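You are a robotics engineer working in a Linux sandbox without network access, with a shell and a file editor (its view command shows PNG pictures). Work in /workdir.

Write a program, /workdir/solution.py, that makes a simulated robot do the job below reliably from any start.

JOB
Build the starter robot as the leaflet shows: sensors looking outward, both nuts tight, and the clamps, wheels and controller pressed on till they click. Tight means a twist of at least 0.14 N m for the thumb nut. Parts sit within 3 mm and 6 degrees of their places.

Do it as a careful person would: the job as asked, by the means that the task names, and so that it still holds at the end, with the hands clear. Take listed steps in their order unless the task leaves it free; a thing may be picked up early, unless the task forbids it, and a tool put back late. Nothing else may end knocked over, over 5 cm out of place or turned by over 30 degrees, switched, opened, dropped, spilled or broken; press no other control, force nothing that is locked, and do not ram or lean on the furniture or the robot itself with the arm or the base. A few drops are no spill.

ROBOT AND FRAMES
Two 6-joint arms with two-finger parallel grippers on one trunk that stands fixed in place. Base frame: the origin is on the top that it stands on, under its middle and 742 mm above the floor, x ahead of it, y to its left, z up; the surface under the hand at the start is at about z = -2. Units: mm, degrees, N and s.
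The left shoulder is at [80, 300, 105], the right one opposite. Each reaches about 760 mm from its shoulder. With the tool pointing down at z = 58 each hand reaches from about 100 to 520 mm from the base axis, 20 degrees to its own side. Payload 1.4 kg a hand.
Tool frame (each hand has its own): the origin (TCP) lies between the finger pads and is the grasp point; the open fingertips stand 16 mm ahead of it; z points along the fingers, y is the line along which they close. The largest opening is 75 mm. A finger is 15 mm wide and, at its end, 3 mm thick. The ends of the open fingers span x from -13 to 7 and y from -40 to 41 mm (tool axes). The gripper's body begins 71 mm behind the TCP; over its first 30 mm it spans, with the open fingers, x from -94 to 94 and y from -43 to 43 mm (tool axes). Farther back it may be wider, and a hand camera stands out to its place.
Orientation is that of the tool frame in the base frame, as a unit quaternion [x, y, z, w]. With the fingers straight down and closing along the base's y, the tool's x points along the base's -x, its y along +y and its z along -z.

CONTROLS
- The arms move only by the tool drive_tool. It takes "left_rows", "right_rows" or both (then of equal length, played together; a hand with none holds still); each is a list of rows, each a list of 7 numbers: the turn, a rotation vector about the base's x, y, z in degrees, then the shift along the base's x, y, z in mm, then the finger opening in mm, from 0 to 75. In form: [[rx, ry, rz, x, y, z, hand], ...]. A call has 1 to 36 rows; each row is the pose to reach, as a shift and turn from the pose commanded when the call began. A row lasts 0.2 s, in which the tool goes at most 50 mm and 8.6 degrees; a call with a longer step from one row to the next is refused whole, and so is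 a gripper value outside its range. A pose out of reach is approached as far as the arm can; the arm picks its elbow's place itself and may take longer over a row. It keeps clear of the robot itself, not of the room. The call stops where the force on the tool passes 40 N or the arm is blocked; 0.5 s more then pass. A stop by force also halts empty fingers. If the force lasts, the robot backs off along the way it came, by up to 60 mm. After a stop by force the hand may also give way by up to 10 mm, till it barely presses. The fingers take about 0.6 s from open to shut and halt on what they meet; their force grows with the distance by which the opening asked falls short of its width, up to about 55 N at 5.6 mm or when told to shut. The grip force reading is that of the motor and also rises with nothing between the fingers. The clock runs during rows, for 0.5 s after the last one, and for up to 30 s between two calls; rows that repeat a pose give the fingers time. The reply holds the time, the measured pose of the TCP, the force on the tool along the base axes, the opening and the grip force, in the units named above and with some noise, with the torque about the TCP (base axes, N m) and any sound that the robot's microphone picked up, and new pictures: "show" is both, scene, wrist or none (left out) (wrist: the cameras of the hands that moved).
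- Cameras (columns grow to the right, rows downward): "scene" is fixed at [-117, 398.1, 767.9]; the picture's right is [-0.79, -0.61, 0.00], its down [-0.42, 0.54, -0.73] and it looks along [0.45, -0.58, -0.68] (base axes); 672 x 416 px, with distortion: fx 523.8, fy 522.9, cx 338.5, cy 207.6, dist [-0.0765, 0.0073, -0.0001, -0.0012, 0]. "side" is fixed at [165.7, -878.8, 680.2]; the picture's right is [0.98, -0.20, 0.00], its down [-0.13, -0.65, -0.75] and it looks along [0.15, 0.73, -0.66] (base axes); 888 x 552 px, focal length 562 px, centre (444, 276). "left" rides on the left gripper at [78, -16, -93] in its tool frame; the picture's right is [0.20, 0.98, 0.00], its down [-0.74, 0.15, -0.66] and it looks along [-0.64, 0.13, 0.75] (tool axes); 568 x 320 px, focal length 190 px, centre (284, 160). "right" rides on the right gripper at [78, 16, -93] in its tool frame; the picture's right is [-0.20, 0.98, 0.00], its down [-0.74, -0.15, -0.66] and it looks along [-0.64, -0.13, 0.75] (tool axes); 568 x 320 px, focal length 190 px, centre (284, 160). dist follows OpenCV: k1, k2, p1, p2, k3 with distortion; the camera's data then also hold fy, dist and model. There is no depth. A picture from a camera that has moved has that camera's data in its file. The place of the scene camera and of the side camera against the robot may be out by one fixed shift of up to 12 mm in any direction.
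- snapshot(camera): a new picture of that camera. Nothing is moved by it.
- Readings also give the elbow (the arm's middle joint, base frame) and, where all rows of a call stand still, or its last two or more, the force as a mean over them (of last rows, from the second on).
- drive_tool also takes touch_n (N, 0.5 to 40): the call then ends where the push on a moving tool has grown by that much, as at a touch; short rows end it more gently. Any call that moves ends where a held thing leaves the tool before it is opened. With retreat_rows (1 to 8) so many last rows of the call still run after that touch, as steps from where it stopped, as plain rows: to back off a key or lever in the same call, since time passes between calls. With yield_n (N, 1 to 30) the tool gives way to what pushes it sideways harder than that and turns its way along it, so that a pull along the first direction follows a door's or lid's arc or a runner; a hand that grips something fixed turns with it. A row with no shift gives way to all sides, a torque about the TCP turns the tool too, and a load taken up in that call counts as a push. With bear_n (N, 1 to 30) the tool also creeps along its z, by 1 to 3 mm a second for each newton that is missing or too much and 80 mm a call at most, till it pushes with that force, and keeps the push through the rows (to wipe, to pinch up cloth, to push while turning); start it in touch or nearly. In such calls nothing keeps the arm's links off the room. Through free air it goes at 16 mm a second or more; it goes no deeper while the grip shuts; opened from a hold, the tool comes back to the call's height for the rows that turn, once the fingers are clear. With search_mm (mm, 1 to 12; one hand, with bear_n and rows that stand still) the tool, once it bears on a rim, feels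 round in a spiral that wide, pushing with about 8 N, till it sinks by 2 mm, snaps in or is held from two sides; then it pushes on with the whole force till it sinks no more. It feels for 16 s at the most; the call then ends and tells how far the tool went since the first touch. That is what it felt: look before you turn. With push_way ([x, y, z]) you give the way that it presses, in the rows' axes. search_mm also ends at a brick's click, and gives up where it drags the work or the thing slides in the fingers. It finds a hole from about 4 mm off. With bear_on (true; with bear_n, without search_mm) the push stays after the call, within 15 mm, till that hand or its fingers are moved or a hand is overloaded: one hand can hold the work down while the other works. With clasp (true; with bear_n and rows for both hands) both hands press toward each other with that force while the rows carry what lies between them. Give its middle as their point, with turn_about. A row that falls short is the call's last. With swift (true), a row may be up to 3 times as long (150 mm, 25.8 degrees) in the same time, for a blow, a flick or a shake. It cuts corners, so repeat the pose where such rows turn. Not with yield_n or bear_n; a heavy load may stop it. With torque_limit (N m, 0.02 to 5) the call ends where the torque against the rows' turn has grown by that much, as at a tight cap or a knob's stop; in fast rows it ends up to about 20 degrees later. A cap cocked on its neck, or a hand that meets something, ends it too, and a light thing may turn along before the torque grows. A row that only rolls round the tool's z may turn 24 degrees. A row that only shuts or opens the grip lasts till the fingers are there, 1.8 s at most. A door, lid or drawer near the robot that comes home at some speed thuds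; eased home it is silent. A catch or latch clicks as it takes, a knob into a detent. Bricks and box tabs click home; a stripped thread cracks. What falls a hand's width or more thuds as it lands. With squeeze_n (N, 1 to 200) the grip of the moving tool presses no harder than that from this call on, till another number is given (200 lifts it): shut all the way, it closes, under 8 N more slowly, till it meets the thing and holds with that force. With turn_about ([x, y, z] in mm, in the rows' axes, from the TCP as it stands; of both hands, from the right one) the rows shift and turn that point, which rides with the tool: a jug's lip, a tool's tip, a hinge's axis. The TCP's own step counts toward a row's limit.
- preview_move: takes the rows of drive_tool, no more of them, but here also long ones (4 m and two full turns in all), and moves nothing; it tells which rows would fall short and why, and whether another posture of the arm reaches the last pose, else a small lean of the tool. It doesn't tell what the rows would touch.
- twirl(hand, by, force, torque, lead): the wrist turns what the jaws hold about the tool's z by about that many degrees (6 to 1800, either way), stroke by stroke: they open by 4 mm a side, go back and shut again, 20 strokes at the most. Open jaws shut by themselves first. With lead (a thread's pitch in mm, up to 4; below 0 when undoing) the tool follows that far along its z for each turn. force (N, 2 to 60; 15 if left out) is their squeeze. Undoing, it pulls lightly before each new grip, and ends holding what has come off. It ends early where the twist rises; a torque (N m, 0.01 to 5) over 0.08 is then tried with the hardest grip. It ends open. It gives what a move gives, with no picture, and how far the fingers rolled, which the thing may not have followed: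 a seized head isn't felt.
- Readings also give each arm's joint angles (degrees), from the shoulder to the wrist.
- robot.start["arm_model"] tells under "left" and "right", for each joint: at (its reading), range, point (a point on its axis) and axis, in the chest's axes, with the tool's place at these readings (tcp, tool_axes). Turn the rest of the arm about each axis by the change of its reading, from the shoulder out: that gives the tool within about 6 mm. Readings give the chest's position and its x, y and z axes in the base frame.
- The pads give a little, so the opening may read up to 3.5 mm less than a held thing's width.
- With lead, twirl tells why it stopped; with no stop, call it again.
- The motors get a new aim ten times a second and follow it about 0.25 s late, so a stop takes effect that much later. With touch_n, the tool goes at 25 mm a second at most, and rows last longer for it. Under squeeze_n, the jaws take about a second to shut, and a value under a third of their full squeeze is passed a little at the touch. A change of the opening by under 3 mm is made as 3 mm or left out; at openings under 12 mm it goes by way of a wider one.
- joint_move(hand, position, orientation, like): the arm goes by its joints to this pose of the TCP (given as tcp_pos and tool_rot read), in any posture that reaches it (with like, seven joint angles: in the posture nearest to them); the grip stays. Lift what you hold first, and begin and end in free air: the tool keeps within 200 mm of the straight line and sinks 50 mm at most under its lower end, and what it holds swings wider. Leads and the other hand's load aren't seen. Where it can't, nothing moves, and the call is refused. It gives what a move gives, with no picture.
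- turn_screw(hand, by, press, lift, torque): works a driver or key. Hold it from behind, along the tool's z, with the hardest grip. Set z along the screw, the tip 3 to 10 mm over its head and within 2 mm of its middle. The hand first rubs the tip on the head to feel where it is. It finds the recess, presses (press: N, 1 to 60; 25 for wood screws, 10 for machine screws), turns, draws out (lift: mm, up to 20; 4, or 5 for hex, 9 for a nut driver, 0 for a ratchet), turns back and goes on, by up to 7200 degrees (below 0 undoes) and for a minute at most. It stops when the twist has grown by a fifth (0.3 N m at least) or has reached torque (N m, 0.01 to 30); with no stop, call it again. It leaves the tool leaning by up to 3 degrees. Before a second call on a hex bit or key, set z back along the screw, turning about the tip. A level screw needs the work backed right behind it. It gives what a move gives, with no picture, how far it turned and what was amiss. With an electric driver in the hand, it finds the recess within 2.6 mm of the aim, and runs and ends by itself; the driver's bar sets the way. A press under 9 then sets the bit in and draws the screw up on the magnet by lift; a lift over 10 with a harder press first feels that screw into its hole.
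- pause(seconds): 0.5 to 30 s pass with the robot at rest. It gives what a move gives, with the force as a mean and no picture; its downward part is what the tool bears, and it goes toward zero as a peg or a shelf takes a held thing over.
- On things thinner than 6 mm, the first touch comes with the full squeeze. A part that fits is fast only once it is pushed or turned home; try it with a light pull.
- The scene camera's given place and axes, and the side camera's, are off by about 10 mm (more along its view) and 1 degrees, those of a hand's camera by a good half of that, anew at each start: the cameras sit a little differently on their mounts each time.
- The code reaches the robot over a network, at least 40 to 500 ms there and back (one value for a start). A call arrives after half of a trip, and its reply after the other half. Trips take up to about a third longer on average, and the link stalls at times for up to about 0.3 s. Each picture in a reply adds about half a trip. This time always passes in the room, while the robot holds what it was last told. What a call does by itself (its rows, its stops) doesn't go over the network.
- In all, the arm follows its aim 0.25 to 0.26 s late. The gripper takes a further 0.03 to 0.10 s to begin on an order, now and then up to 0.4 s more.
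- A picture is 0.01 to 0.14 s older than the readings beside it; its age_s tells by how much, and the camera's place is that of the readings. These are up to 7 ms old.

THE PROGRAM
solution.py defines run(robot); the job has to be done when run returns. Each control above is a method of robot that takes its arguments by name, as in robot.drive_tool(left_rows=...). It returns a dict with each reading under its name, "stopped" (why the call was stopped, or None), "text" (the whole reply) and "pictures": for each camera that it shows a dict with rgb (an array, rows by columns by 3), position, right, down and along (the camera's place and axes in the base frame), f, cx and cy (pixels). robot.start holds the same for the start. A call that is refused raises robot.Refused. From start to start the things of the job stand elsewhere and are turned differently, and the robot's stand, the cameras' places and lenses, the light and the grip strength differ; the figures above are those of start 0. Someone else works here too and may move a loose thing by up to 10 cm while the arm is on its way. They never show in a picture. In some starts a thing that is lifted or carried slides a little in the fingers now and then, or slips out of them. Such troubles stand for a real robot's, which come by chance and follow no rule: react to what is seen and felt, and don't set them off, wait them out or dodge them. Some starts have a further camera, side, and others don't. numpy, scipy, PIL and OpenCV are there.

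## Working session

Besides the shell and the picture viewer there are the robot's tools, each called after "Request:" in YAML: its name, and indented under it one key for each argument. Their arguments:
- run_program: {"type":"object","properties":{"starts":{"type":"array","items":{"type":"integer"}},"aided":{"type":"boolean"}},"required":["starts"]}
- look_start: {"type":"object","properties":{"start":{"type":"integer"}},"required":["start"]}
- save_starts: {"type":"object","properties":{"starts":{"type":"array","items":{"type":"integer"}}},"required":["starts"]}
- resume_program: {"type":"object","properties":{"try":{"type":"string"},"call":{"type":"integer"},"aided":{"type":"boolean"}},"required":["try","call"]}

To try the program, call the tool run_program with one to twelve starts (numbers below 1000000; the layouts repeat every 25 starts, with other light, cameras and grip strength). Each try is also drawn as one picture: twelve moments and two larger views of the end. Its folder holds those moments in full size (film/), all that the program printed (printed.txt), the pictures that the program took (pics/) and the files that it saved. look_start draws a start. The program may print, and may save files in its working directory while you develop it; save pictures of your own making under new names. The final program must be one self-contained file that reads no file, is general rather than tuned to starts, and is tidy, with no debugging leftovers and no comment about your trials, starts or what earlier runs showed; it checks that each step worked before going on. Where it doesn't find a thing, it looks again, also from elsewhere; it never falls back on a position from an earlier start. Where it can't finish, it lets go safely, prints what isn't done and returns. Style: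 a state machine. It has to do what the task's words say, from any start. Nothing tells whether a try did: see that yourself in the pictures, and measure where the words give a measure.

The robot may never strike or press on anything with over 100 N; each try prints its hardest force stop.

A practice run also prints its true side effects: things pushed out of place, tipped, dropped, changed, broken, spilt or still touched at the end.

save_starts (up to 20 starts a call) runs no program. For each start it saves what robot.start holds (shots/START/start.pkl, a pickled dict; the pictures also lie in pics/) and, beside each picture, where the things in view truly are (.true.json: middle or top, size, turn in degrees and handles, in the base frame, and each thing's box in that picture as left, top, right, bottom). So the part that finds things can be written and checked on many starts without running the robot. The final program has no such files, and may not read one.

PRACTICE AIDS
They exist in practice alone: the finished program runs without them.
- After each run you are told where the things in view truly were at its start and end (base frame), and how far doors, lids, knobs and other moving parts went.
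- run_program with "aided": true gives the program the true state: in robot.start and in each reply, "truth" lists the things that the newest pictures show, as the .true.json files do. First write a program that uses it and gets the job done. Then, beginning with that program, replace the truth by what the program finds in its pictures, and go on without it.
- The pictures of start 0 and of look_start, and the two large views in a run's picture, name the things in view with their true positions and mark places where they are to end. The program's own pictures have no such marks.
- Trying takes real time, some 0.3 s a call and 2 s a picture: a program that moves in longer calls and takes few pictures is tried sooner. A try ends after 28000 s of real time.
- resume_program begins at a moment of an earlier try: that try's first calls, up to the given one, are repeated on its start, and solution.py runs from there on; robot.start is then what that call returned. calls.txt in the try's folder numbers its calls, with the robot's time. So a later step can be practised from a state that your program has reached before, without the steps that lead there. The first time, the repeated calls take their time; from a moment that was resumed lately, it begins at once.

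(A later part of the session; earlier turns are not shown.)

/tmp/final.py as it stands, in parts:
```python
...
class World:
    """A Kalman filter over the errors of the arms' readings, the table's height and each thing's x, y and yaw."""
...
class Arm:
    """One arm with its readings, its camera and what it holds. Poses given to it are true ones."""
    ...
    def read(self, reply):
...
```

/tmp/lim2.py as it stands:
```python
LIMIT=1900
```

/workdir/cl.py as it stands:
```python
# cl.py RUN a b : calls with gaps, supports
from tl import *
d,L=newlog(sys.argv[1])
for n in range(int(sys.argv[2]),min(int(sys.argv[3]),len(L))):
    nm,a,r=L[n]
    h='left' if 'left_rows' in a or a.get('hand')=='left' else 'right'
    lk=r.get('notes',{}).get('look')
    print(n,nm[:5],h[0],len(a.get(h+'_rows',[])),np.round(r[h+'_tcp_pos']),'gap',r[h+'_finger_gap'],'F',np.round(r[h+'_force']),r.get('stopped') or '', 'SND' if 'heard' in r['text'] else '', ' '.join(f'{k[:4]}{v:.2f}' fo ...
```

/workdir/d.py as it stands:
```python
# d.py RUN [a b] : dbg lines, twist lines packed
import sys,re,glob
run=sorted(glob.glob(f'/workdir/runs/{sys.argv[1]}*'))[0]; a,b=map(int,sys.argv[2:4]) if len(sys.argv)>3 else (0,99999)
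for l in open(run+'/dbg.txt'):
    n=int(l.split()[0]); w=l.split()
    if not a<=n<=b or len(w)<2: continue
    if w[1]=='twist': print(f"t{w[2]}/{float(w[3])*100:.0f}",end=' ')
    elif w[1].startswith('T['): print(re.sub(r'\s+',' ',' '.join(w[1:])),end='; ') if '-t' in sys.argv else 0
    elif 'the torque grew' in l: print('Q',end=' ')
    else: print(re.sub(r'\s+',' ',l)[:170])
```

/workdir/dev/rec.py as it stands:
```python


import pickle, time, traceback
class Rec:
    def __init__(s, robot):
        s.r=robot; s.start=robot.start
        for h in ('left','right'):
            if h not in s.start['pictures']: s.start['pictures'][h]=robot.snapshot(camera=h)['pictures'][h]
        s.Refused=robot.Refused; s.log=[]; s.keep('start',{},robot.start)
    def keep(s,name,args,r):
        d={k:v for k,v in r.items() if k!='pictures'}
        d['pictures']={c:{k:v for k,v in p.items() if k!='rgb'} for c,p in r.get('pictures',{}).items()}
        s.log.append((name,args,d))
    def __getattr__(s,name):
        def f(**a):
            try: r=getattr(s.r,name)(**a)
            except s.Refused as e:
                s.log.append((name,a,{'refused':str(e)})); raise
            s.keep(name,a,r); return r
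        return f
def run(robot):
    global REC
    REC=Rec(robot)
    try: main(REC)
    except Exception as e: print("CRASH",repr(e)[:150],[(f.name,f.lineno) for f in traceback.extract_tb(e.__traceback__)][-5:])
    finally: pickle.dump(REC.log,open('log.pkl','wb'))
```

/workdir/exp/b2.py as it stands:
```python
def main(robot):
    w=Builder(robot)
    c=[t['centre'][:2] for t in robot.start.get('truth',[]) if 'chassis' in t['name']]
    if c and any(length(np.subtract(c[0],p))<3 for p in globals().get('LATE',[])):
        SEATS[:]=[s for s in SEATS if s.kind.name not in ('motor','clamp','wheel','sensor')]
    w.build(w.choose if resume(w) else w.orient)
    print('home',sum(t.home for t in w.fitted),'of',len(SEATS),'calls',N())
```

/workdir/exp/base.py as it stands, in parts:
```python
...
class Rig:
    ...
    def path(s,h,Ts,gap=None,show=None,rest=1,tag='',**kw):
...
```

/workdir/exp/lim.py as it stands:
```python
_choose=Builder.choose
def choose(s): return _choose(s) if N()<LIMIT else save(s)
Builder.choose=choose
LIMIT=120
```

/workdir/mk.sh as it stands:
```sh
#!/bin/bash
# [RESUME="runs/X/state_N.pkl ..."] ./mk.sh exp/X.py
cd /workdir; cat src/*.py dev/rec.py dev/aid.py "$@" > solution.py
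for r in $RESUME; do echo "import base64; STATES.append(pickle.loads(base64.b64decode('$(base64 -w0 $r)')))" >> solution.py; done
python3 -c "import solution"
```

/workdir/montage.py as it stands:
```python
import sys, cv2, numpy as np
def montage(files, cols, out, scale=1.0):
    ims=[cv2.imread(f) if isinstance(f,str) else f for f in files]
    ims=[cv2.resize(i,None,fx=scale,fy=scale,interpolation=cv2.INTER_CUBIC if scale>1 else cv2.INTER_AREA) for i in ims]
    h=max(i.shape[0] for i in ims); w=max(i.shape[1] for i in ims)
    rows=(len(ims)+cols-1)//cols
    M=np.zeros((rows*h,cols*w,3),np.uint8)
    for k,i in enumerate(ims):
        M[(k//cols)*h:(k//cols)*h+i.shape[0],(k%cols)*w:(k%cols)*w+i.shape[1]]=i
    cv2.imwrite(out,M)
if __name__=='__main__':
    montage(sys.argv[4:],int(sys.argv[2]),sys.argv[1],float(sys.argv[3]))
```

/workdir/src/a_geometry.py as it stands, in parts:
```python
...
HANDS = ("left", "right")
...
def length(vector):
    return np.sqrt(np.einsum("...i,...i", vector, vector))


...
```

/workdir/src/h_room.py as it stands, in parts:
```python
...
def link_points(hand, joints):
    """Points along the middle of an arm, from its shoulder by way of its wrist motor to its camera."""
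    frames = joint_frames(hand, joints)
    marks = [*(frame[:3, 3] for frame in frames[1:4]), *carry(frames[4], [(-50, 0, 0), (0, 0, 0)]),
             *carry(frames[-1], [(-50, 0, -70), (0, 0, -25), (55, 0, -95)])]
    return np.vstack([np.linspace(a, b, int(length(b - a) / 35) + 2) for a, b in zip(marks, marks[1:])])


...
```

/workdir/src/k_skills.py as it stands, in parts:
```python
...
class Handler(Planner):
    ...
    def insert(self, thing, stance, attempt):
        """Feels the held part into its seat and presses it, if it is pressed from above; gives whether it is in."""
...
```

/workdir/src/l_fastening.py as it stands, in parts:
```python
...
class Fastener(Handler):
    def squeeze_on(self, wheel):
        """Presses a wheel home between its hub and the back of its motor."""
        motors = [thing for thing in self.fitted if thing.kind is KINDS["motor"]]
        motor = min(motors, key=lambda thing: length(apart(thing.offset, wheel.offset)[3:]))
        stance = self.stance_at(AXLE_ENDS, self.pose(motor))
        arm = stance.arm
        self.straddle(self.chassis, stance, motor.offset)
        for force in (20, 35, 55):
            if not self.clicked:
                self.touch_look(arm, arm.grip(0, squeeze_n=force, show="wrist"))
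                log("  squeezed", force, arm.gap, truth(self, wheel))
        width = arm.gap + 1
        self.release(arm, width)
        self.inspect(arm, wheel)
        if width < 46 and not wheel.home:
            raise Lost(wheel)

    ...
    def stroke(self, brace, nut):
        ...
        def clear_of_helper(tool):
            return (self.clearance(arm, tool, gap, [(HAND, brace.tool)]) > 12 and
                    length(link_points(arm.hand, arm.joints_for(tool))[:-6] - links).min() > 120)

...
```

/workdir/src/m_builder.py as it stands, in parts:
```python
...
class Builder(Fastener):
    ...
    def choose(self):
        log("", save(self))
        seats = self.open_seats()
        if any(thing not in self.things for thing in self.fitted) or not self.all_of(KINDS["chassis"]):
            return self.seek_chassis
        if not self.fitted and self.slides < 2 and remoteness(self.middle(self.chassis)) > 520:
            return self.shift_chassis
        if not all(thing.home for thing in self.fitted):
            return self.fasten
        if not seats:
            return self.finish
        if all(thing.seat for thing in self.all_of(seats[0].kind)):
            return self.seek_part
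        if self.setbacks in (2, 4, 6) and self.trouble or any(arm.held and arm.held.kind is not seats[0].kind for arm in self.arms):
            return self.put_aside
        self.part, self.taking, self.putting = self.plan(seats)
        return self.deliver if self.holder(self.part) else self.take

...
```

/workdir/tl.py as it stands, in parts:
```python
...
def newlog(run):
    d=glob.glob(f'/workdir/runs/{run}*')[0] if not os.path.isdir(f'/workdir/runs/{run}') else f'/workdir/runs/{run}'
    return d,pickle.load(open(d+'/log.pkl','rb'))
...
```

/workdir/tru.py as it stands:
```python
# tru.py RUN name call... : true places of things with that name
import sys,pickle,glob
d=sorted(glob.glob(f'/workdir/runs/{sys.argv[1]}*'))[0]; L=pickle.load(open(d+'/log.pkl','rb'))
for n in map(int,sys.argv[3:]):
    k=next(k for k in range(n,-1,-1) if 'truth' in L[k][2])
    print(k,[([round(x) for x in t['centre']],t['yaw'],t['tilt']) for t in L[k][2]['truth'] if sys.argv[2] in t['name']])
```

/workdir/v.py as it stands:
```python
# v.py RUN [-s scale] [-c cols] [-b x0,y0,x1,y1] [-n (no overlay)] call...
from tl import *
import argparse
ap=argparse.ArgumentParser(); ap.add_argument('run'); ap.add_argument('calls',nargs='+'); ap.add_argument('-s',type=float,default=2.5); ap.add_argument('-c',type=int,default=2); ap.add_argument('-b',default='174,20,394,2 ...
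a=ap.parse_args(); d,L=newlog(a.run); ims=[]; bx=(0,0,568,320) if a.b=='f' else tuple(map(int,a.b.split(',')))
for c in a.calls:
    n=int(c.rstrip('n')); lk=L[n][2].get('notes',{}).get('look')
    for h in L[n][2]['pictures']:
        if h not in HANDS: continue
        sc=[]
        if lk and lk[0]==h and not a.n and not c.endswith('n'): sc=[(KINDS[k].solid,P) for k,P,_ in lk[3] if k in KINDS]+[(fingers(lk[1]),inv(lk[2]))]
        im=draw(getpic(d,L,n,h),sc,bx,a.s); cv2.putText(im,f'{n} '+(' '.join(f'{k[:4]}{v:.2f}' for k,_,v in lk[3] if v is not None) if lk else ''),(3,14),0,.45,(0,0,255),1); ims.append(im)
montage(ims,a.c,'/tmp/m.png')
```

```bash
cd /workdir && cat > t_a.py <<'E'
from tl import *
for d in sorted(glob.glob('runs/05[1-7]_start*')):
    run=d[5:]
    if not os.path.exists(d+'/dbg.txt') or 'meet the other' not in open(d+'/dbg.txt').read(): continue
    d,L=newlog(run)
    for n,(nm,a,r) in enumerate(L):
        if 'meet the other' in r.get('text',''):
            q={h:np.delete(r[h+'_joint angles'],2) for h in HANDS}
            arms=[Arm(h,World(),None) for h in HANDS]
            for x in arms: x.read(r)
            P=[link_points(x.hand,x.joints) for x in arms]; D=length(P[0][:,None]-P[1]); i,j=np.unravel_index(D.argmin(),D.shape)
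            print(run,n,[k for k in a if 'rows' in k],round(D.min()),i-len(P[0]),j-len(P[1]),round(D[:-6,:-6].min()),re.findall(r'row (\d+):',r['text']),[len(v) for k,v in a.items() if 'rows' in k])
E
python3 t_a.py | tail -30; python3 d.py 057_start89 380 520 | cut -c1-150 | grep -v "^[0-9]* in \|wiggled" | head -50
```

```text
052_start53 487 ['right_rows'] 105 -15 -28 105 ['4'] [24]
052_start53 489 ['right_rows'] 105 -15 -28 105 ['1'] [11]
052_start57 1333 ['right_rows'] 54 -5 -5 74 ['11'] [35]
055_start86 985 ['right_rows'] 131 -24 -15 131 ['6'] [7]
057_start100 955 ['left_rows'] 128 -15 -24 128 ['18'] [21]
057_start100 967 ['left_rows'] 128 -15 -25 128 ['36'] [36]
057_start100 978 ['left_rows'] 139 -15 -24 139 ['25'] [34]
057_start124 186 ['right_rows'] 63 -1 -9 114 ['5'] [12]
057_start124 359 ['right_rows'] 100 -19 -28 100 ['23'] [36]
057_start95 980 ['right_rows'] 88 -15 -1 177 ['7'] [21]
381 above [-0.2 0.2 0.1 -0.5 0.1 11.6] T[447, -104, 21]164/0 [ 0 2 11]/0 
386 pushed [ 0.5 -0.8 -0.6 -0.5 -1.1 2.7] 15 T[447, -105, 21]164/0 [0 0 2]/1 
389 pushed [ 1.2 -1. -0.6 -0.6 -0.9 0. ] 20 T[446, -105, 21]164/0 [-1 1 -1]/2 
391 release 7.0 0.1 
392 fitted sensor True 0.9 0.52 T[447, -105, 21]164/0 [ 0 1 -1]/2 
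392 TROUBLE Unhandy('no hand can take the sensor') [('choose', 2915), ('choose', 2646), ('plan', 2072)] 
392 drag sensor [724. -62.2 12. ] 0 72 [ 0.6 0.7 -0.2] 27 
402 raked [ 7.8 -44.3 0. ] 
403 looking after sensor 
408 TROUBLE Unhandy('no hand can take the sensor') [('choose', 2915), ('choose', 2646), ('plan', 2072)] 
408 clear spacer 
417 picked -1.0 [ 0. 0.5 -0. 0.7 0.1 0.5] 
422 set -0.3 
424 release 10.0 -0.3 
426 looking after spacer 
430 TROUBLE Unhandy('no hand can take the sensor') [('choose', 2915), ('choose', 2646), ('plan', 2072)] 
430 drag sensor [713.1 -71.1 3.7] 0 72 [ 0.7 0.7 -0.3] 16 
438 raked [-22.5 -39. 0. ] 
439 TROUBLE Unhandy('no hand can take the sensor') [('choose', 2915), ('choose', 2646), ('plan', 2072)] 
439 drag sensor [711.7 -75.8 3.7] 0 72 [ 0.7 0.7 -0.3] 16 
445 raked [-22.5 -39. 0. ] 
446 TROUBLE Unhandy('no hand can take the sensor') [('choose', 2915), ('choose', 2646), ('plan', 2072)] 
446 drag sensor [714. -80.6 3.7] 0 72 [ 0.7 0.6 -0.4] 16 
455 raked [-22.5 -39. 0. ] 
456 looking after sensor 
458 TROUBLE Unhandy('no hand can take the sensor') [('choose', 2915), ('choose', 2646), ('plan', 2072)] 
458 drag sensor [ 673.7 -112.1 3.7] 0 38.357507206335185 [ 0.6 0.5 -0.7] 17 
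465 dragged 26.2 [-79.9 -29.1 0. ] [-77.4 -26.2 -3.2] 
470 looking after sensor 
474 TROUBLE Unhandy('no hand can take the sensor') [('choose', 2915), ('choose', 2646), ('plan', 2072)] 
475 drag sensor [ 594.3 -137. 3.8] 0 46.7343657964509 [ 0.4 0.1 -0.9] 17 
485 dragged 19.8 [-47.9 -17.4 0. ] [-41.5 -14.4 6.1] 
490 looking after sensor 
491 TROUBLE Unhandy('no hand can take the sensor') [('choose', 2915), ('choose', 2646), ('plan', 2072)] 
491 drag sensor [ 550.9 -148.4 3.8] 0 0 [ 0.2 0.1 -1. ] 6 
497 raked [-34.5 -28.9 0. ] 
498 looking after sensor 
502 plan sensor 66 right [ 517.6 -167.9] [ 385. -363.8] [-9, -9] 
512 picked -0.9 [ 0.1 0.4 -0.1 1.4 -0.1 4.3] 
517 set -1.0 
519 release 6.0 0.3 
```

```bash
cd /workdir && cat > t_a.py <<'E'
from tl import *
for d in sorted(glob.glob('runs/05[3-7]_start*')):
    run=d[5:]
    if not os.path.exists(d+'/dbg.txt') or 'twist' not in open(d+'/dbg.txt').read(): continue
    txt=open(d+'/dbg.txt').read(); d,L=newlog(run); out=[]
    for seg in txt.split(' brace ')[1:]:
        ns=[int(x) for x in re.findall(r'(\d+)   twist',seg)]
        if not ns: continue
        ds=[]
        for n in range(ns[0]-3,ns[min(2,len(ns)-1)]):
            arms=[Arm(h,World(),None) for h in HANDS]
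            for x in arms: x.read(L[n][2])
            P=[link_points(x.hand,x.joints) for x in arms]; D=length(P[0][:,None]-P[1]); ds.append((D[:-6,:-6].min(),min(D[:-20].min(),D[:,:-20].min())))
        out.append('%.0f/%.0f'%tuple(np.min(ds,0)))
    print(run,*out)
E
python3 t_a.py | tail -40 | paste - - -
```

```text
055_start75 161/244 135/135	055_start76 149/224 153/210	055_start78 163/225
055_start79 149/243 148/205	055_start80 141/241 157/210	055_start81 128/128 156/156
055_start83 140/255 170/223	055_start85 156/198 148/203	055_start86 166/189 131/131
055_start87 139/184 159/218	055_start88 156/206 150/189	057_start100 132/132 154/198
057_start89 148/210 157/157	057_start90 153/224 155/219	057_start91 147/233 155/218
057_start94 136/140 168/168	057_start95 147/159 156/186	057_start96 137/137 155/191
057_start97 128/198 171/179	057_start98 163/213 141/191	
```

```bash
cd /workdir && python3 - <<'E'
import sys; sys.path.insert(0,'/workdir'); from ed import *
sub('l',"- links).min() > 120)","- links).min() > 130 + 12 * bool(arm.bumps))")
E
grep -n "wheel\|squeezed\|snap" runs/057_start95/dbg.txt | cut -c1-150 | head -16; python3 tru.py 057_start95 wheel 230 260 300 400 500 600 700 800 900 1000 2>&1 | cut -c1-200 | head -12;  python3 d.py 057_start96 600 680 | cut -c1-150 | grep -v "^[0-9]* in \|wiggled" | head -24
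```

```text
41:137    > heard: snap
60:205    > heard: snap
63:207 plan wheel 1 left [196.6  31.7] [424.5  99.4] [0, 0]
73:232  fitted wheel False 4.2 0.74 T[366, 119, 17]-163/0 -
74:239    > heard: snap
75:239   squeezed 20 52.3 T[366, 119, 17]-163/0 -
77:241  fitted wheel True 1.4 0.7 T[364, 119, 17]-163/0 -
78:241 plan wheel 5 left [450.2 243. ] [314.4  73.8] [0, 0]
86:264  fitted wheel False 2.7 0.72 T[366, 119, 17]-163/0 [ 2 -1  0]/90
87:272    > heard: snap
88:272   squeezed 20 52.9 T[366, 120, 17]-163/0 [2 1 0]/89
90:274  fitted wheel True 1.2 0.48 T[366, 120, 17]-163/0 [2 1 0]/90
342:1004    > heard: snap
230 [([451, 251, 17], -165.0, 90)]
260 [([318, 77, 13], 5.0, 89)]
300 [([322, 77, 13], -90.0, 90)]
400 [([323, 76, 13], -92.0, 90), ([426, 108, 13], -37.0, 90)]
500 [([324, 77, 13], -92.0, 90)]
600 [([323, 77, 13], -92.0, 90)]
700 [([316, -41, 16], 18.0, 88)]
800 [([314, -35, 16], 14.0, 88)]
900 [([308, -45, 13], -167.0, 91)]
1000 [([310, -45, 13], -109.0, 90)]
603 plan spacer 96 left [ 154.7 -163.6] [385. 212.] [-23, -23] 
614 TROUBLE Trouble('something keeps the fingers from the spacer') [('take', 2670), ('pick', 2119), ('straddle', 2115)] 
616 plan spacer 99 right [ 158.8 -152.8] [368.5 -41.5] [0, 0] 
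622 > right hand out of reach, approached as far as the arm can: row 3 (row 3: the arm would meet the robot's body; short by 5.0 mm and 0.0 degrees) 
624 > right hand out of reach, approached as far as the arm can: row 5 (row 5: the arm would meet the robot's body; short by 4.0 mm and 0.0 degrees) 
626 > right hand out of reach, approached as far as the arm can: row 4 (row 4: the arm would meet the robot's body; short by 5.0 mm and 0.0 degrees) 
628 > right hand out of reach, approached as far as the arm can: row 3 (row 3: the arm would meet the robot's body; short by 4.0 mm and 1.0 degrees) 
633 TROUBLE Lost('the spacer is not where it was') [('take', 2670), ('pick', 2129)] 
650 plan spacer 13 right [189.1 39.8] [228. 32.4] [-11, -11] 
657 TROUBLE Trouble('something keeps the fingers from the spacer') [('take', 2670), ('pick', 2119), ('straddle', 2115)] 
659 plan spacer 13 right [187.7 39.5] [227.7 32.6] [-11, -11] 
668 picked -0.8 [ 0. 0.1 -0. 0.4 -0.1 -0.7] 
676 above [-0.2 -0.1 0.1 -0.3 -0.5 34.1] T[252, 38, 18]169/0 [-1 -1 33]/0 
```

```bash
cd /workdir && grep -h squeezed runs/0[45][0-9]_start*/dbg.txt | awk '{print $3, int($4*2+0.5)/2}' | sort | uniq -c | awk '{printf "%s:%s x%s; ", $2,$3,$1}'; echo; grep -B3 -h "squeezed 35" runs/0[45][0-9]_start*/dbg.txt | grep "squeezed\|snap" | cut -c1-90 | head -12; python3 t_end.py '05[357]_start*' | cut -c1-200 | head -40
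```

```text
20:52 x3; 20:52.5 x12; 20:53 x96; 20:53.5 x38; 
055_start75 1073 |
055_start76 1201 | 512:something keeps finger 597:deck?
055_start77 702 motor[ 0.3 -0.  -2.7]/91 motor[-0.1 -0.5 -1.7]/89 spacer[-12.1   3.5 -23.7]/90 battery[-0.5 -0.9  0.4]/5 sensor[-0.5  1.7  4.3]/7 sensor[  6.   15.4 -24.7]/81 sensor[-0.  -0.6  3.3]/1 
055_start78 794 | 72:clamp? 435:sensor is not fast 447:sensor is not fast 466:something lies where s 587:no hand gets at place  789:no hand can take nut 789:nut is out of reach 791:no hand can take nu
055_start79 1025 sensor[ 0.  -0.5  0.3]/5 | 475:spacer? 477:no hand can take space 486:something keeps finger 488:no hand can take space 508:something keeps finger 649:nut?
055_start80 1029 | 71:no hand can take motor 117:motor is not fast 590:spacer does not go in
055_start81 1214 |
055_start83 1095 | 46:motor is not fast 56:motor is not fast 71:something lies where m 74:chassis? 106:chassis was not found 512:spacer? 526:something keeps finger 539:something keeps finger
055_start85 1015 | 241:no hand gets at place  617:nut?
055_start86 1036 | 279:no hand gets at place 
055_start87 1014 | 185:no hand gets at place  818:no hand can take nut
055_start88 934 | 69:motor?
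057_start100 1419 | 622:deck does not go in 719:deck does not go in 823:deck does not go in 955:left arm did not arriv 967:left arm did not arriv 978:left arm did not arriv
057_start124 407 | 181:no clamp was found 219:no clamp was found 254:no clamp was found 290:no hand can take clamp 318:something lies where c 347:something lies where c 355:something lies where c 386:
057_start89 1112 | 46:motor? 392:no hand can take senso 408:no hand can take senso 430:no hand can take senso 439:no hand can take senso 446:no hand can take senso 458:no hand can take senso 474:no ha
057_start90 976 | 147:clamp? 150:no hand can take clamp 275:no hand gets at place  548:no hand can take space
057_start91 992 |
057_start92 559 | 379:sensor? 389:sensor? 422:no hand can take senso 438:no hand can take senso 453:no hand can take senso 467:no hand can take senso 474:no hand can take senso 488:no hand can take se
057_start93 60 | 59:no hand gets at place  59:chassis cannot be brou 59:no hand gets at place  59:chassis cannot be brou 59:no hand gets at place  59:chassis cannot be brou 59:no hand gets at place  5
057_start94 1249 |
057_start95 1010 wheel[ 2.3 -0.3  0.3]/90 | 56:motor?
057_start96 1574 | 268:no hand gets at place  522:no hand gets at place  532:no hand can take space 614:something keeps finger 633:spacer? 657:something keeps finger 1016:fingers missed nut 1039:nut? 
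057_start97 1181 | 241:wheel faces other way 372:wheel does not go in 385:wheel faces other way 1142:no hand can take contr
057_start98 1103 |
```

```bash
cd /workdir && python3 - <<'E'
import sys; sys.path.insert(0,'/workdir'); from ed import *
sub('l',"""        for force in (20, 35, 55):
            if not self.clicked:""","""        for force in (20, 35, 55):
            if force < 50 or not self.clicked:""")
E
ls runs/057_start100/state_* | tr '\n' ' ' | sed 's/runs.057_start100.//g'; RESUME="runs/057_start92/state_453.pkl runs/057_start93/state_59.pkl runs/057_start100/state_521.pkl" ./mk.sh exp/b2.py exp/lim.py; python3 -c "import solution"
```

```text
state_1140.pkl state_115.pkl state_1162.pkl state_1185.pkl state_123.pkl state_1383.pkl state_14.pkl state_1417.pkl state_142.pkl state_163.pkl state_195.pkl state_204.pkl state_228.pkl state_239.pkl state_264.pkl state_274.pkl state_299.pkl state_324.pkl state_36.pkl state_360.pkl state_380.pkl state_403.pkl state_430.pkl state_462.pkl state_491.pkl state_520.pkl state_624.pkl state_63.pkl state_721.pkl state_730.pkl state_825.pkl state_85.pkl state_903.pkl state_931.pkl state_945.pkl state_957.pkl state_969.pkl state_980.pkl state_994.pkl base64: runs/057_start100/state_521.pkl: No such file or directory
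Traceback (most recent call last):
  File "<string>", line 1, in <module>
    import solution
  File "/workdir/solution.py", line 2942, in <module>
    import base64; STATES.append(pickle.loads(base64.b64decode('')))
                                 ~~~~~~~~~~~~^^^^^^^^^^^^^^^^^^^^^^
EOFError: Ran out of input
Traceback (most recent call last):
  File "<string>", line 1, in <module>
    import solution
  File "/workdir/solution.py", line 2942, in <module>
    import base64; STATES.append(pickle.loads(base64.b64decode('')))
                                 ~~~~~~~~~~~~^^^^^^^^^^^^^^^^^^^^^^
EOFError: Ran out of input
```

```bash
cd /workdir && RESUME="runs/057_start92/state_453.pkl runs/057_start93/state_59.pkl runs/057_start100/state_520.pkl" ./mk.sh exp/b2.py exp/lim.py; python3 -c "import solution"
```

```text
(no output)
```

Request:
resume_program:
  try: "057_start93"
  call: 59
  aided: true

```text
start 93: the program ran to its end; ended at 582 s after 121 calls; force stops 0; side effects: none; picture: runs/058_start93/film.png
truly, at the start (base frame, mm): robot chassis middle [754.0, -279.0, 24.0], turned -36.0 degrees; square motor middle [448.0, -91.0, 7.0], turned 147.0 degrees; square motor middle [565.0, -178.0, 7.0], turned -156.0 degrees; spacer middle [265.0, -203.0, 11.0], turned 87.0 degrees; spacer middle [664.0, -10.0, 11.0], turned -137.0 degrees; spacer middle [510.0, -252.0, 11.0], turned 32.0 degrees; spacer middle [363.0, -129.0, 11.0], turned 136.0 degrees; deck board middle [262.0, 30.0, 16.0], turned 4.0 degrees; yellow battery middle [418.0, 80.0, 7.0], turned -67.0 degrees; wall sensor middle [559.0, 52.0, 13.0], turned -131.0 degrees; wall sensor middle [733.0, 32.0, 13.0], turned -103.0 degrees; wall sensor middle [546.0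, -52.0, 13.0], turned -6.0 degrees; motor clamp middle [298.0, 108.0, 6.0], turned -143.0 degrees; drive wheel middle [303.0, -126.0, 23.0], turned -7.0 degrees; thumb nut middle [521.0, -7.0, 7.0], turned -113.0 degrees; motor clamp middle [416.0, -28.0, 6.0], turned 166.0 degrees
truly, at the end (base frame, mm): robot chassis middle [632.0, -142.0, 24.0], turned 22.0 degrees; square motor middle [593.0, -129.0, 19.0], turned -67.0 degrees; square motor middle [651.0, -105.0, 20.0], turned 19.0 degrees; spacer middle [265.0, -203.0, 11.0], turned 87.0 degrees; spacer middle [664.0, -10.0, 11.0], turned -137.0 degrees; spacer middle [510.0, -252.0, 11.0], turned 32.0 degrees; spacer middle [363.0, -129.0, 11.0], turned 136.0 degrees; deck board middle [262.0, 30.0, 16.0], turned 4.0 degrees; yellow battery middle [418.0, 80.0, 7.0], turned -67.0 degrees; wall sensor middle [559.0, 52.0, 13.0], turned -131.0 degrees; wall sensor middle [733.0, 32.0, 13.0], turned -103.0 degrees; wall sensor middle [546.0, -52.0, 13.0], turned -6.0 degrees; motor clamp middle [298.0, 108.0, 6.0], turned -143.0 degrees; drive wheel middle [303.0, -126.0, 23.0], turned -7.0 degrees; thumb nut middle [521.0, -7.0, 7.0], turned -113.0 degrees; motor clamp middle [644.0, -107.0, 22.0], turned -158.0 degrees
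home 2 of 18 calls 120
```

Request:
resume_program:
  try: "057_start92"
  call: 453
  aided: true

```text
start 92: the program ran to its end; ended at 1307 s after 138 calls; force stops 0; side effects: none; picture: runs/059_start92/film.png
truly, at the start (base frame, mm): robot chassis middle [262.0, 109.0, 21.0], turned 130.0 degrees; square motor middle [329.0, 241.0, 4.0], turned 56.0 degrees; square motor middle [103.0, 133.0, 4.0], turned 22.0 degrees; spacer middle [353.0, 198.0, 8.0], turned -26.0 degrees; spacer middle [388.0, 238.0, 8.0], turned -8.0 degrees; spacer middle [272.0, 272.0, 8.0], turned 88.0 degrees; spacer middle [350.0, 141.0, 8.0], turned 76.0 degrees; deck board middle [577.0, 182.0, 13.0], turned -143.0 degrees; yellow battery middle [406.0, 20.0, 4.0], turned -82.0 degrees; wall sensor middle [379.0, 170.0, 10.0], turned -97.0 degrees; wall sensor middle [5.0, -182.0, 10.0], turned -123.0 degrees; wall sensor middle [110.0, -35.0, 10.0], turned 97.0 degrees; motor clamp middle [226.0, -82.0, 3.0], turned -64.0 degrees; drive wheel middle [509.0, 236.0, 20.0], turned -132.0 degrees; thumb nut middle [497.0, 62.0, 4.0], turned -144.0 degrees; motor clamp middle [225.0, -16.0, 3.0], turned -49.0 degrees
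truly, at the end (base frame, mm): robot chassis middle [254.0, 113.0, 21.0], turned 128.0 degrees; square motor middle [213.0, 121.0, 16.0], turned -166.0 degrees; square motor middle [252.0, 71.0, 16.0], turned -151.0 degrees; spacer middle [195.0, 109.0, 20.0], turned 157.0 degrees; spacer middle [388.0, 238.0, 8.0], turned -8.0 degrees; spacer middle [272.0, 272.0, 8.0], turned 88.0 degrees; spacer middle [236.0, 57.0, 20.0], turned 104.0 degrees; deck board middle [577.0, 182.0, 13.0], turned -143.0 degrees; yellow battery middle [268.0, 123.0, 16.0], turned -52.0 degrees; wall sensor middle [268.0, 166.0, 22.0], turned 174.0 degrees; wall sensor middle [309.0, 114.0, 22.0], turned 84.0 degrees; wall sensor middle [297.0, 147.0, 22.0], turned 128.0 degrees; motor clamp middle [218.0, 115.0, 18.0], turned 127.0 degrees; drive wheel middle [266.0, 54.0, 16.0], turned -142.0 degrees; thumb nut middle [497.0, 62.0, 4.0], turned -144.0 degrees; motor clamp middle [247.0, 77.0, 18.0], turned -52.0 degrees
home 12 of 18 calls 137
```

```bash
cd /workdir; ls runs | tail -3; cut -c1-150 runs/058_start93/dbg.txt | grep -v "^[0-9]* *in \|wiggled" | head -30; echo; cut -c1-150 runs/059_start92/dbg.txt | grep -v "^[0-9]* *in \|wiggled" | head -24
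```

```text
057_start98
058_start93
059_start92
0 slide right [   0.    0.   60. -120.  150.    0.] 478 157 250 315
13  release 9.600000000000001 0.5
17 slide right [   0.    0.  105. -120.  120.    0.] 159 35 159 224
18 TROUBLE Lost('the chassis is not where it was') [('shift_chassis', 2724), ('slide', 2225), ('straddle', 2128), ('watch', 2118)]
21 plan motor 160 right [ 577.7 -169.7] [ 665.4 -100.1] [-45, -45]
33  picked -0.9 [ 0.  -0.2 -0.1 -2.4  0.1  1. ]
41  above [-0.2  0.1 -0.1  0.4 -1.1  8.8] T[640, -140, 24]21/0 [ 0 -2  9]/89
48   pushed [-0.3 -0.2 -0.5  0.8 -0.4 -0.6] 15 T[631, -141, 24]22/0 [0 0 0]/89
50  release 4.0 0.0
51  fitted motor True 0.3 0.54 T[631, -141, 24]22/0 [-1  0  0]/90
51 plan motor 167 right [462.9 -86.4] [ 612.5 -120.6] [-45, -45]
61  picked -0.9 [-0.   0.1 -0.  -0.3  0.  -0.6]
65  above [-0.1  0.  -0.2 -1.  -0.4 12.7] T[631, -141, 24]22/0 [-2 -1 12]/90
70   pushed [-0.3 -0.5  0.2  0.6 -0.2 -0.8] 15 T[636, -140, 24]22/0 [ 0  0 -1]/90
72  release 2.0 0.1
73  fitted motor True -0.3 0.51 T[635, -140, 24]21/0 [ 0  0 -1]/90
73 plan clamp 197 right [429.2 -25.4] [485.  -56.9] [-34, 34]
85  picked -1.1 [ 0.  -0.1 -0.   1.5 -0.2  3.2]
90  set -1.7
92  release 10.0 0.5
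94 plan clamp 168 right [485.5 -53.6] [ 655.4 -102.3] [-45, -45]
106  picked -0.9 [ 0.  -0.3 -0.1 -2.6 -0.1 -0.1]
114  above [-0.1  0.4  0.  -0.2 -0.7 18.2] T[635, -140, 24]21/0 [-2  0 19]/0
119  release 2.0 0.1
120  fitted clamp False 1.5 0.67 T[632, -142, 24]22/0 [0 0 1]/0

0 plan sensor 115 right [241.2 -47.4] [349.  -0.] [0, 0]
9  picked -0.8 [ 0.  -0.5  0.1 -1.9 -0.3  4.1]
14  set 0.3
16  release 5.0 -0.4
18 plan sensor 78 left [335.8  -0.6] [435. 150.] [-46, 44]
30  picked -0.8 [-0.  -0.  -0.   1.   0.1  1.1]
35  set 0.6
37  release 5.0 0.4
39 plan sensor 0 left [434.5 149.1] [302.7 114.9] [0, 0]
48  picked -0.8 [ 0.  -0.1 -0.1 -1.1  0.  -0.9]
52  above [-0.2  0.1  0.  -0.2 -0.5 10.5] T[258, 112, 21]130/0 [ 0  1 10]/1
56   pushed [ 0.1 -0.2  0.2 -0.5 -0.2  0.1] 15 T[258, 112, 21]130/0 [ 0  1 -1]/1
59   pushed [ 0.4 -0.2  0.  -0.5 -0.1  0. ] 20 T[257, 112, 21]130/0 [-1  0 -1]/1
61  release 7.0 0.4
62  fitted sensor True -0.6 0.66 T[257, 112, 21]130/0 [-1  0 -1]/1
62 plan spacer 0 left [342.2 141.8] [232.3  56.4] [0, 0]
74  picked -0.7 [-0.  -0.   0.   0.2  0.   1.3]
78  above [-0.  -0.1  0.3 -0.1 -0.2 37.7] T[257, 112, 21]130/0 [ 0  0 37]/0
96   pushed [0.2 0.4 0.2 0.2 0.1 0.4] 6 T[257, 113, 21]128/0 [ 0  0 -1]/0
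98  release 4.0 0.4
99  fitted spacer True 0.0 0.79 T[257, 113, 21]128/0 [ 0  0 -1]/0
99 plan spacer 0 left [345.5 198.5] [189.1 110.4] [0, 0]
109  picked -1.1 [ 0.  -0.2 -0.   0.7 -0.  -1.1]
113  above [ 0.1 -0.1  0.1  0.4 -0.4 38.3] T[257, 113, 21]128/0 [ 0  0 38]/0
```

```bash
cd /workdir && python3 v.py 058_start93 -s 1.2 -b f 17 18 && python3 cl.py 058_start93 8 19 | cut -c1-200; python3 tru.py 058_start93 chassis 10 11 12 13 14 15 16 17 18 | cut -c1-100
```

```text
8 drive r 1 [ 695. -286.   24.] gap 34.0 F [-6. -0. -1.]   
9 drive r 1 [ 696. -282.   26.] gap 34.0 F [-4.  0. -0.]   
10 drive r 1 [ 696. -283.   25.] gap 19.4 F [1. 0. 1.]   
11 drive r 36 [ 618. -193.   28.] gap 19.4 F [-6.  0.  2.]   
12 drive r 2 [ 614. -185.   30.] gap 19.4 F [-4. -1.  1.]   
13 drive r 1 [ 615. -186.   29.] gap 30.5 F [ 4. -0.  3.]   
14 drive r 2 [ 615. -186.   28.] gap 30.5 F [-3.  0.  1.]   
15 drive r 7 [ 598. -215.   51.] gap 30.5 F [-1.  0.  0.]   moto0.19 whee0.09 chas0.48 moto0.11
16 joint r 0 [ 598. -214.   51.] gap 30.5 F [ 1. -1.  1.]   
17 drive r 6 [ 589. -236.   81.] gap 30.5 F [ 2. -1.  1.]   
18 drive r 25 [ 588. -166.   68.] gap 24.3 F [-0. -0. -0.]   moto0.62 sens0.46 chas0.26 spac0.67
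10 [([756, -278, 24], -36.0, 0)]
11 [([647, -148, 24], 20.0, 0)]
12 [([643, -142, 24], 23.0, 0)]
13 [([642, -141, 25], 24.0, 1)]
14 [([642, -140, 24], 23.0, 0)]
15 [([640, -140, 24], 21.0, 0)]
16 [([640, -140, 24], 21.0, 0)]
17 [([640, -140, 24], 21.0, 0)]
18 [([640, -140, 24], 21.0, 0)]
```

View /tmp/m.png

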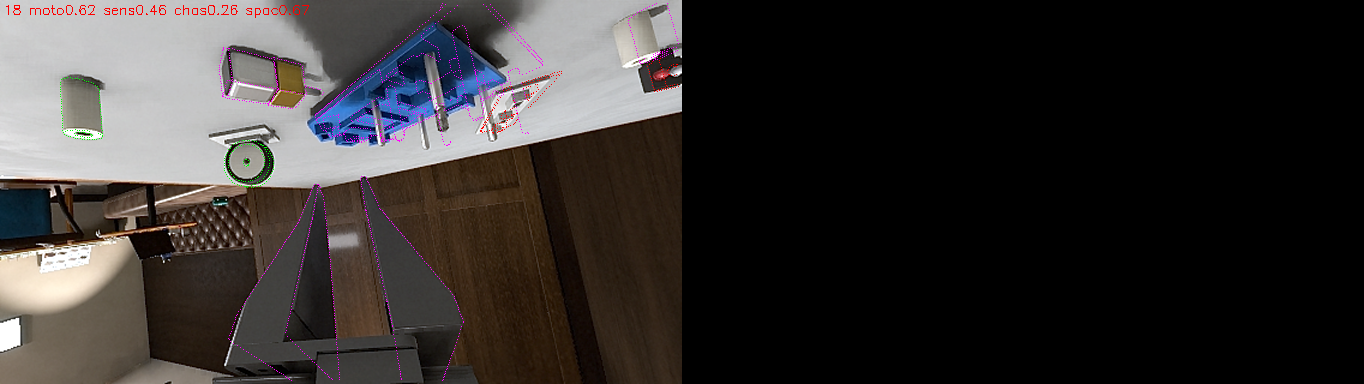

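```bash
cd /workdir && python3 - <<'E'
import sys; sys.path.insert(0,'/workdir'); from ed import *
sub('m',"not self.fitted and self.slides < 2 and","not self.fitted and self.slides < 3 and")
E
python3 fin.py; ./mk.sh exp/b2.py exp/lim.py /tmp/lim2.py; python3 -c "import solution; print(solution.LIMIT, len(solution.STATES))"; df -h /workdir | tail -1
```

```text
unused top []
unused attrs set()
2793 lines; over 140: 0
1900 0
/dev/vda        252G   18G   65G  22% /
```

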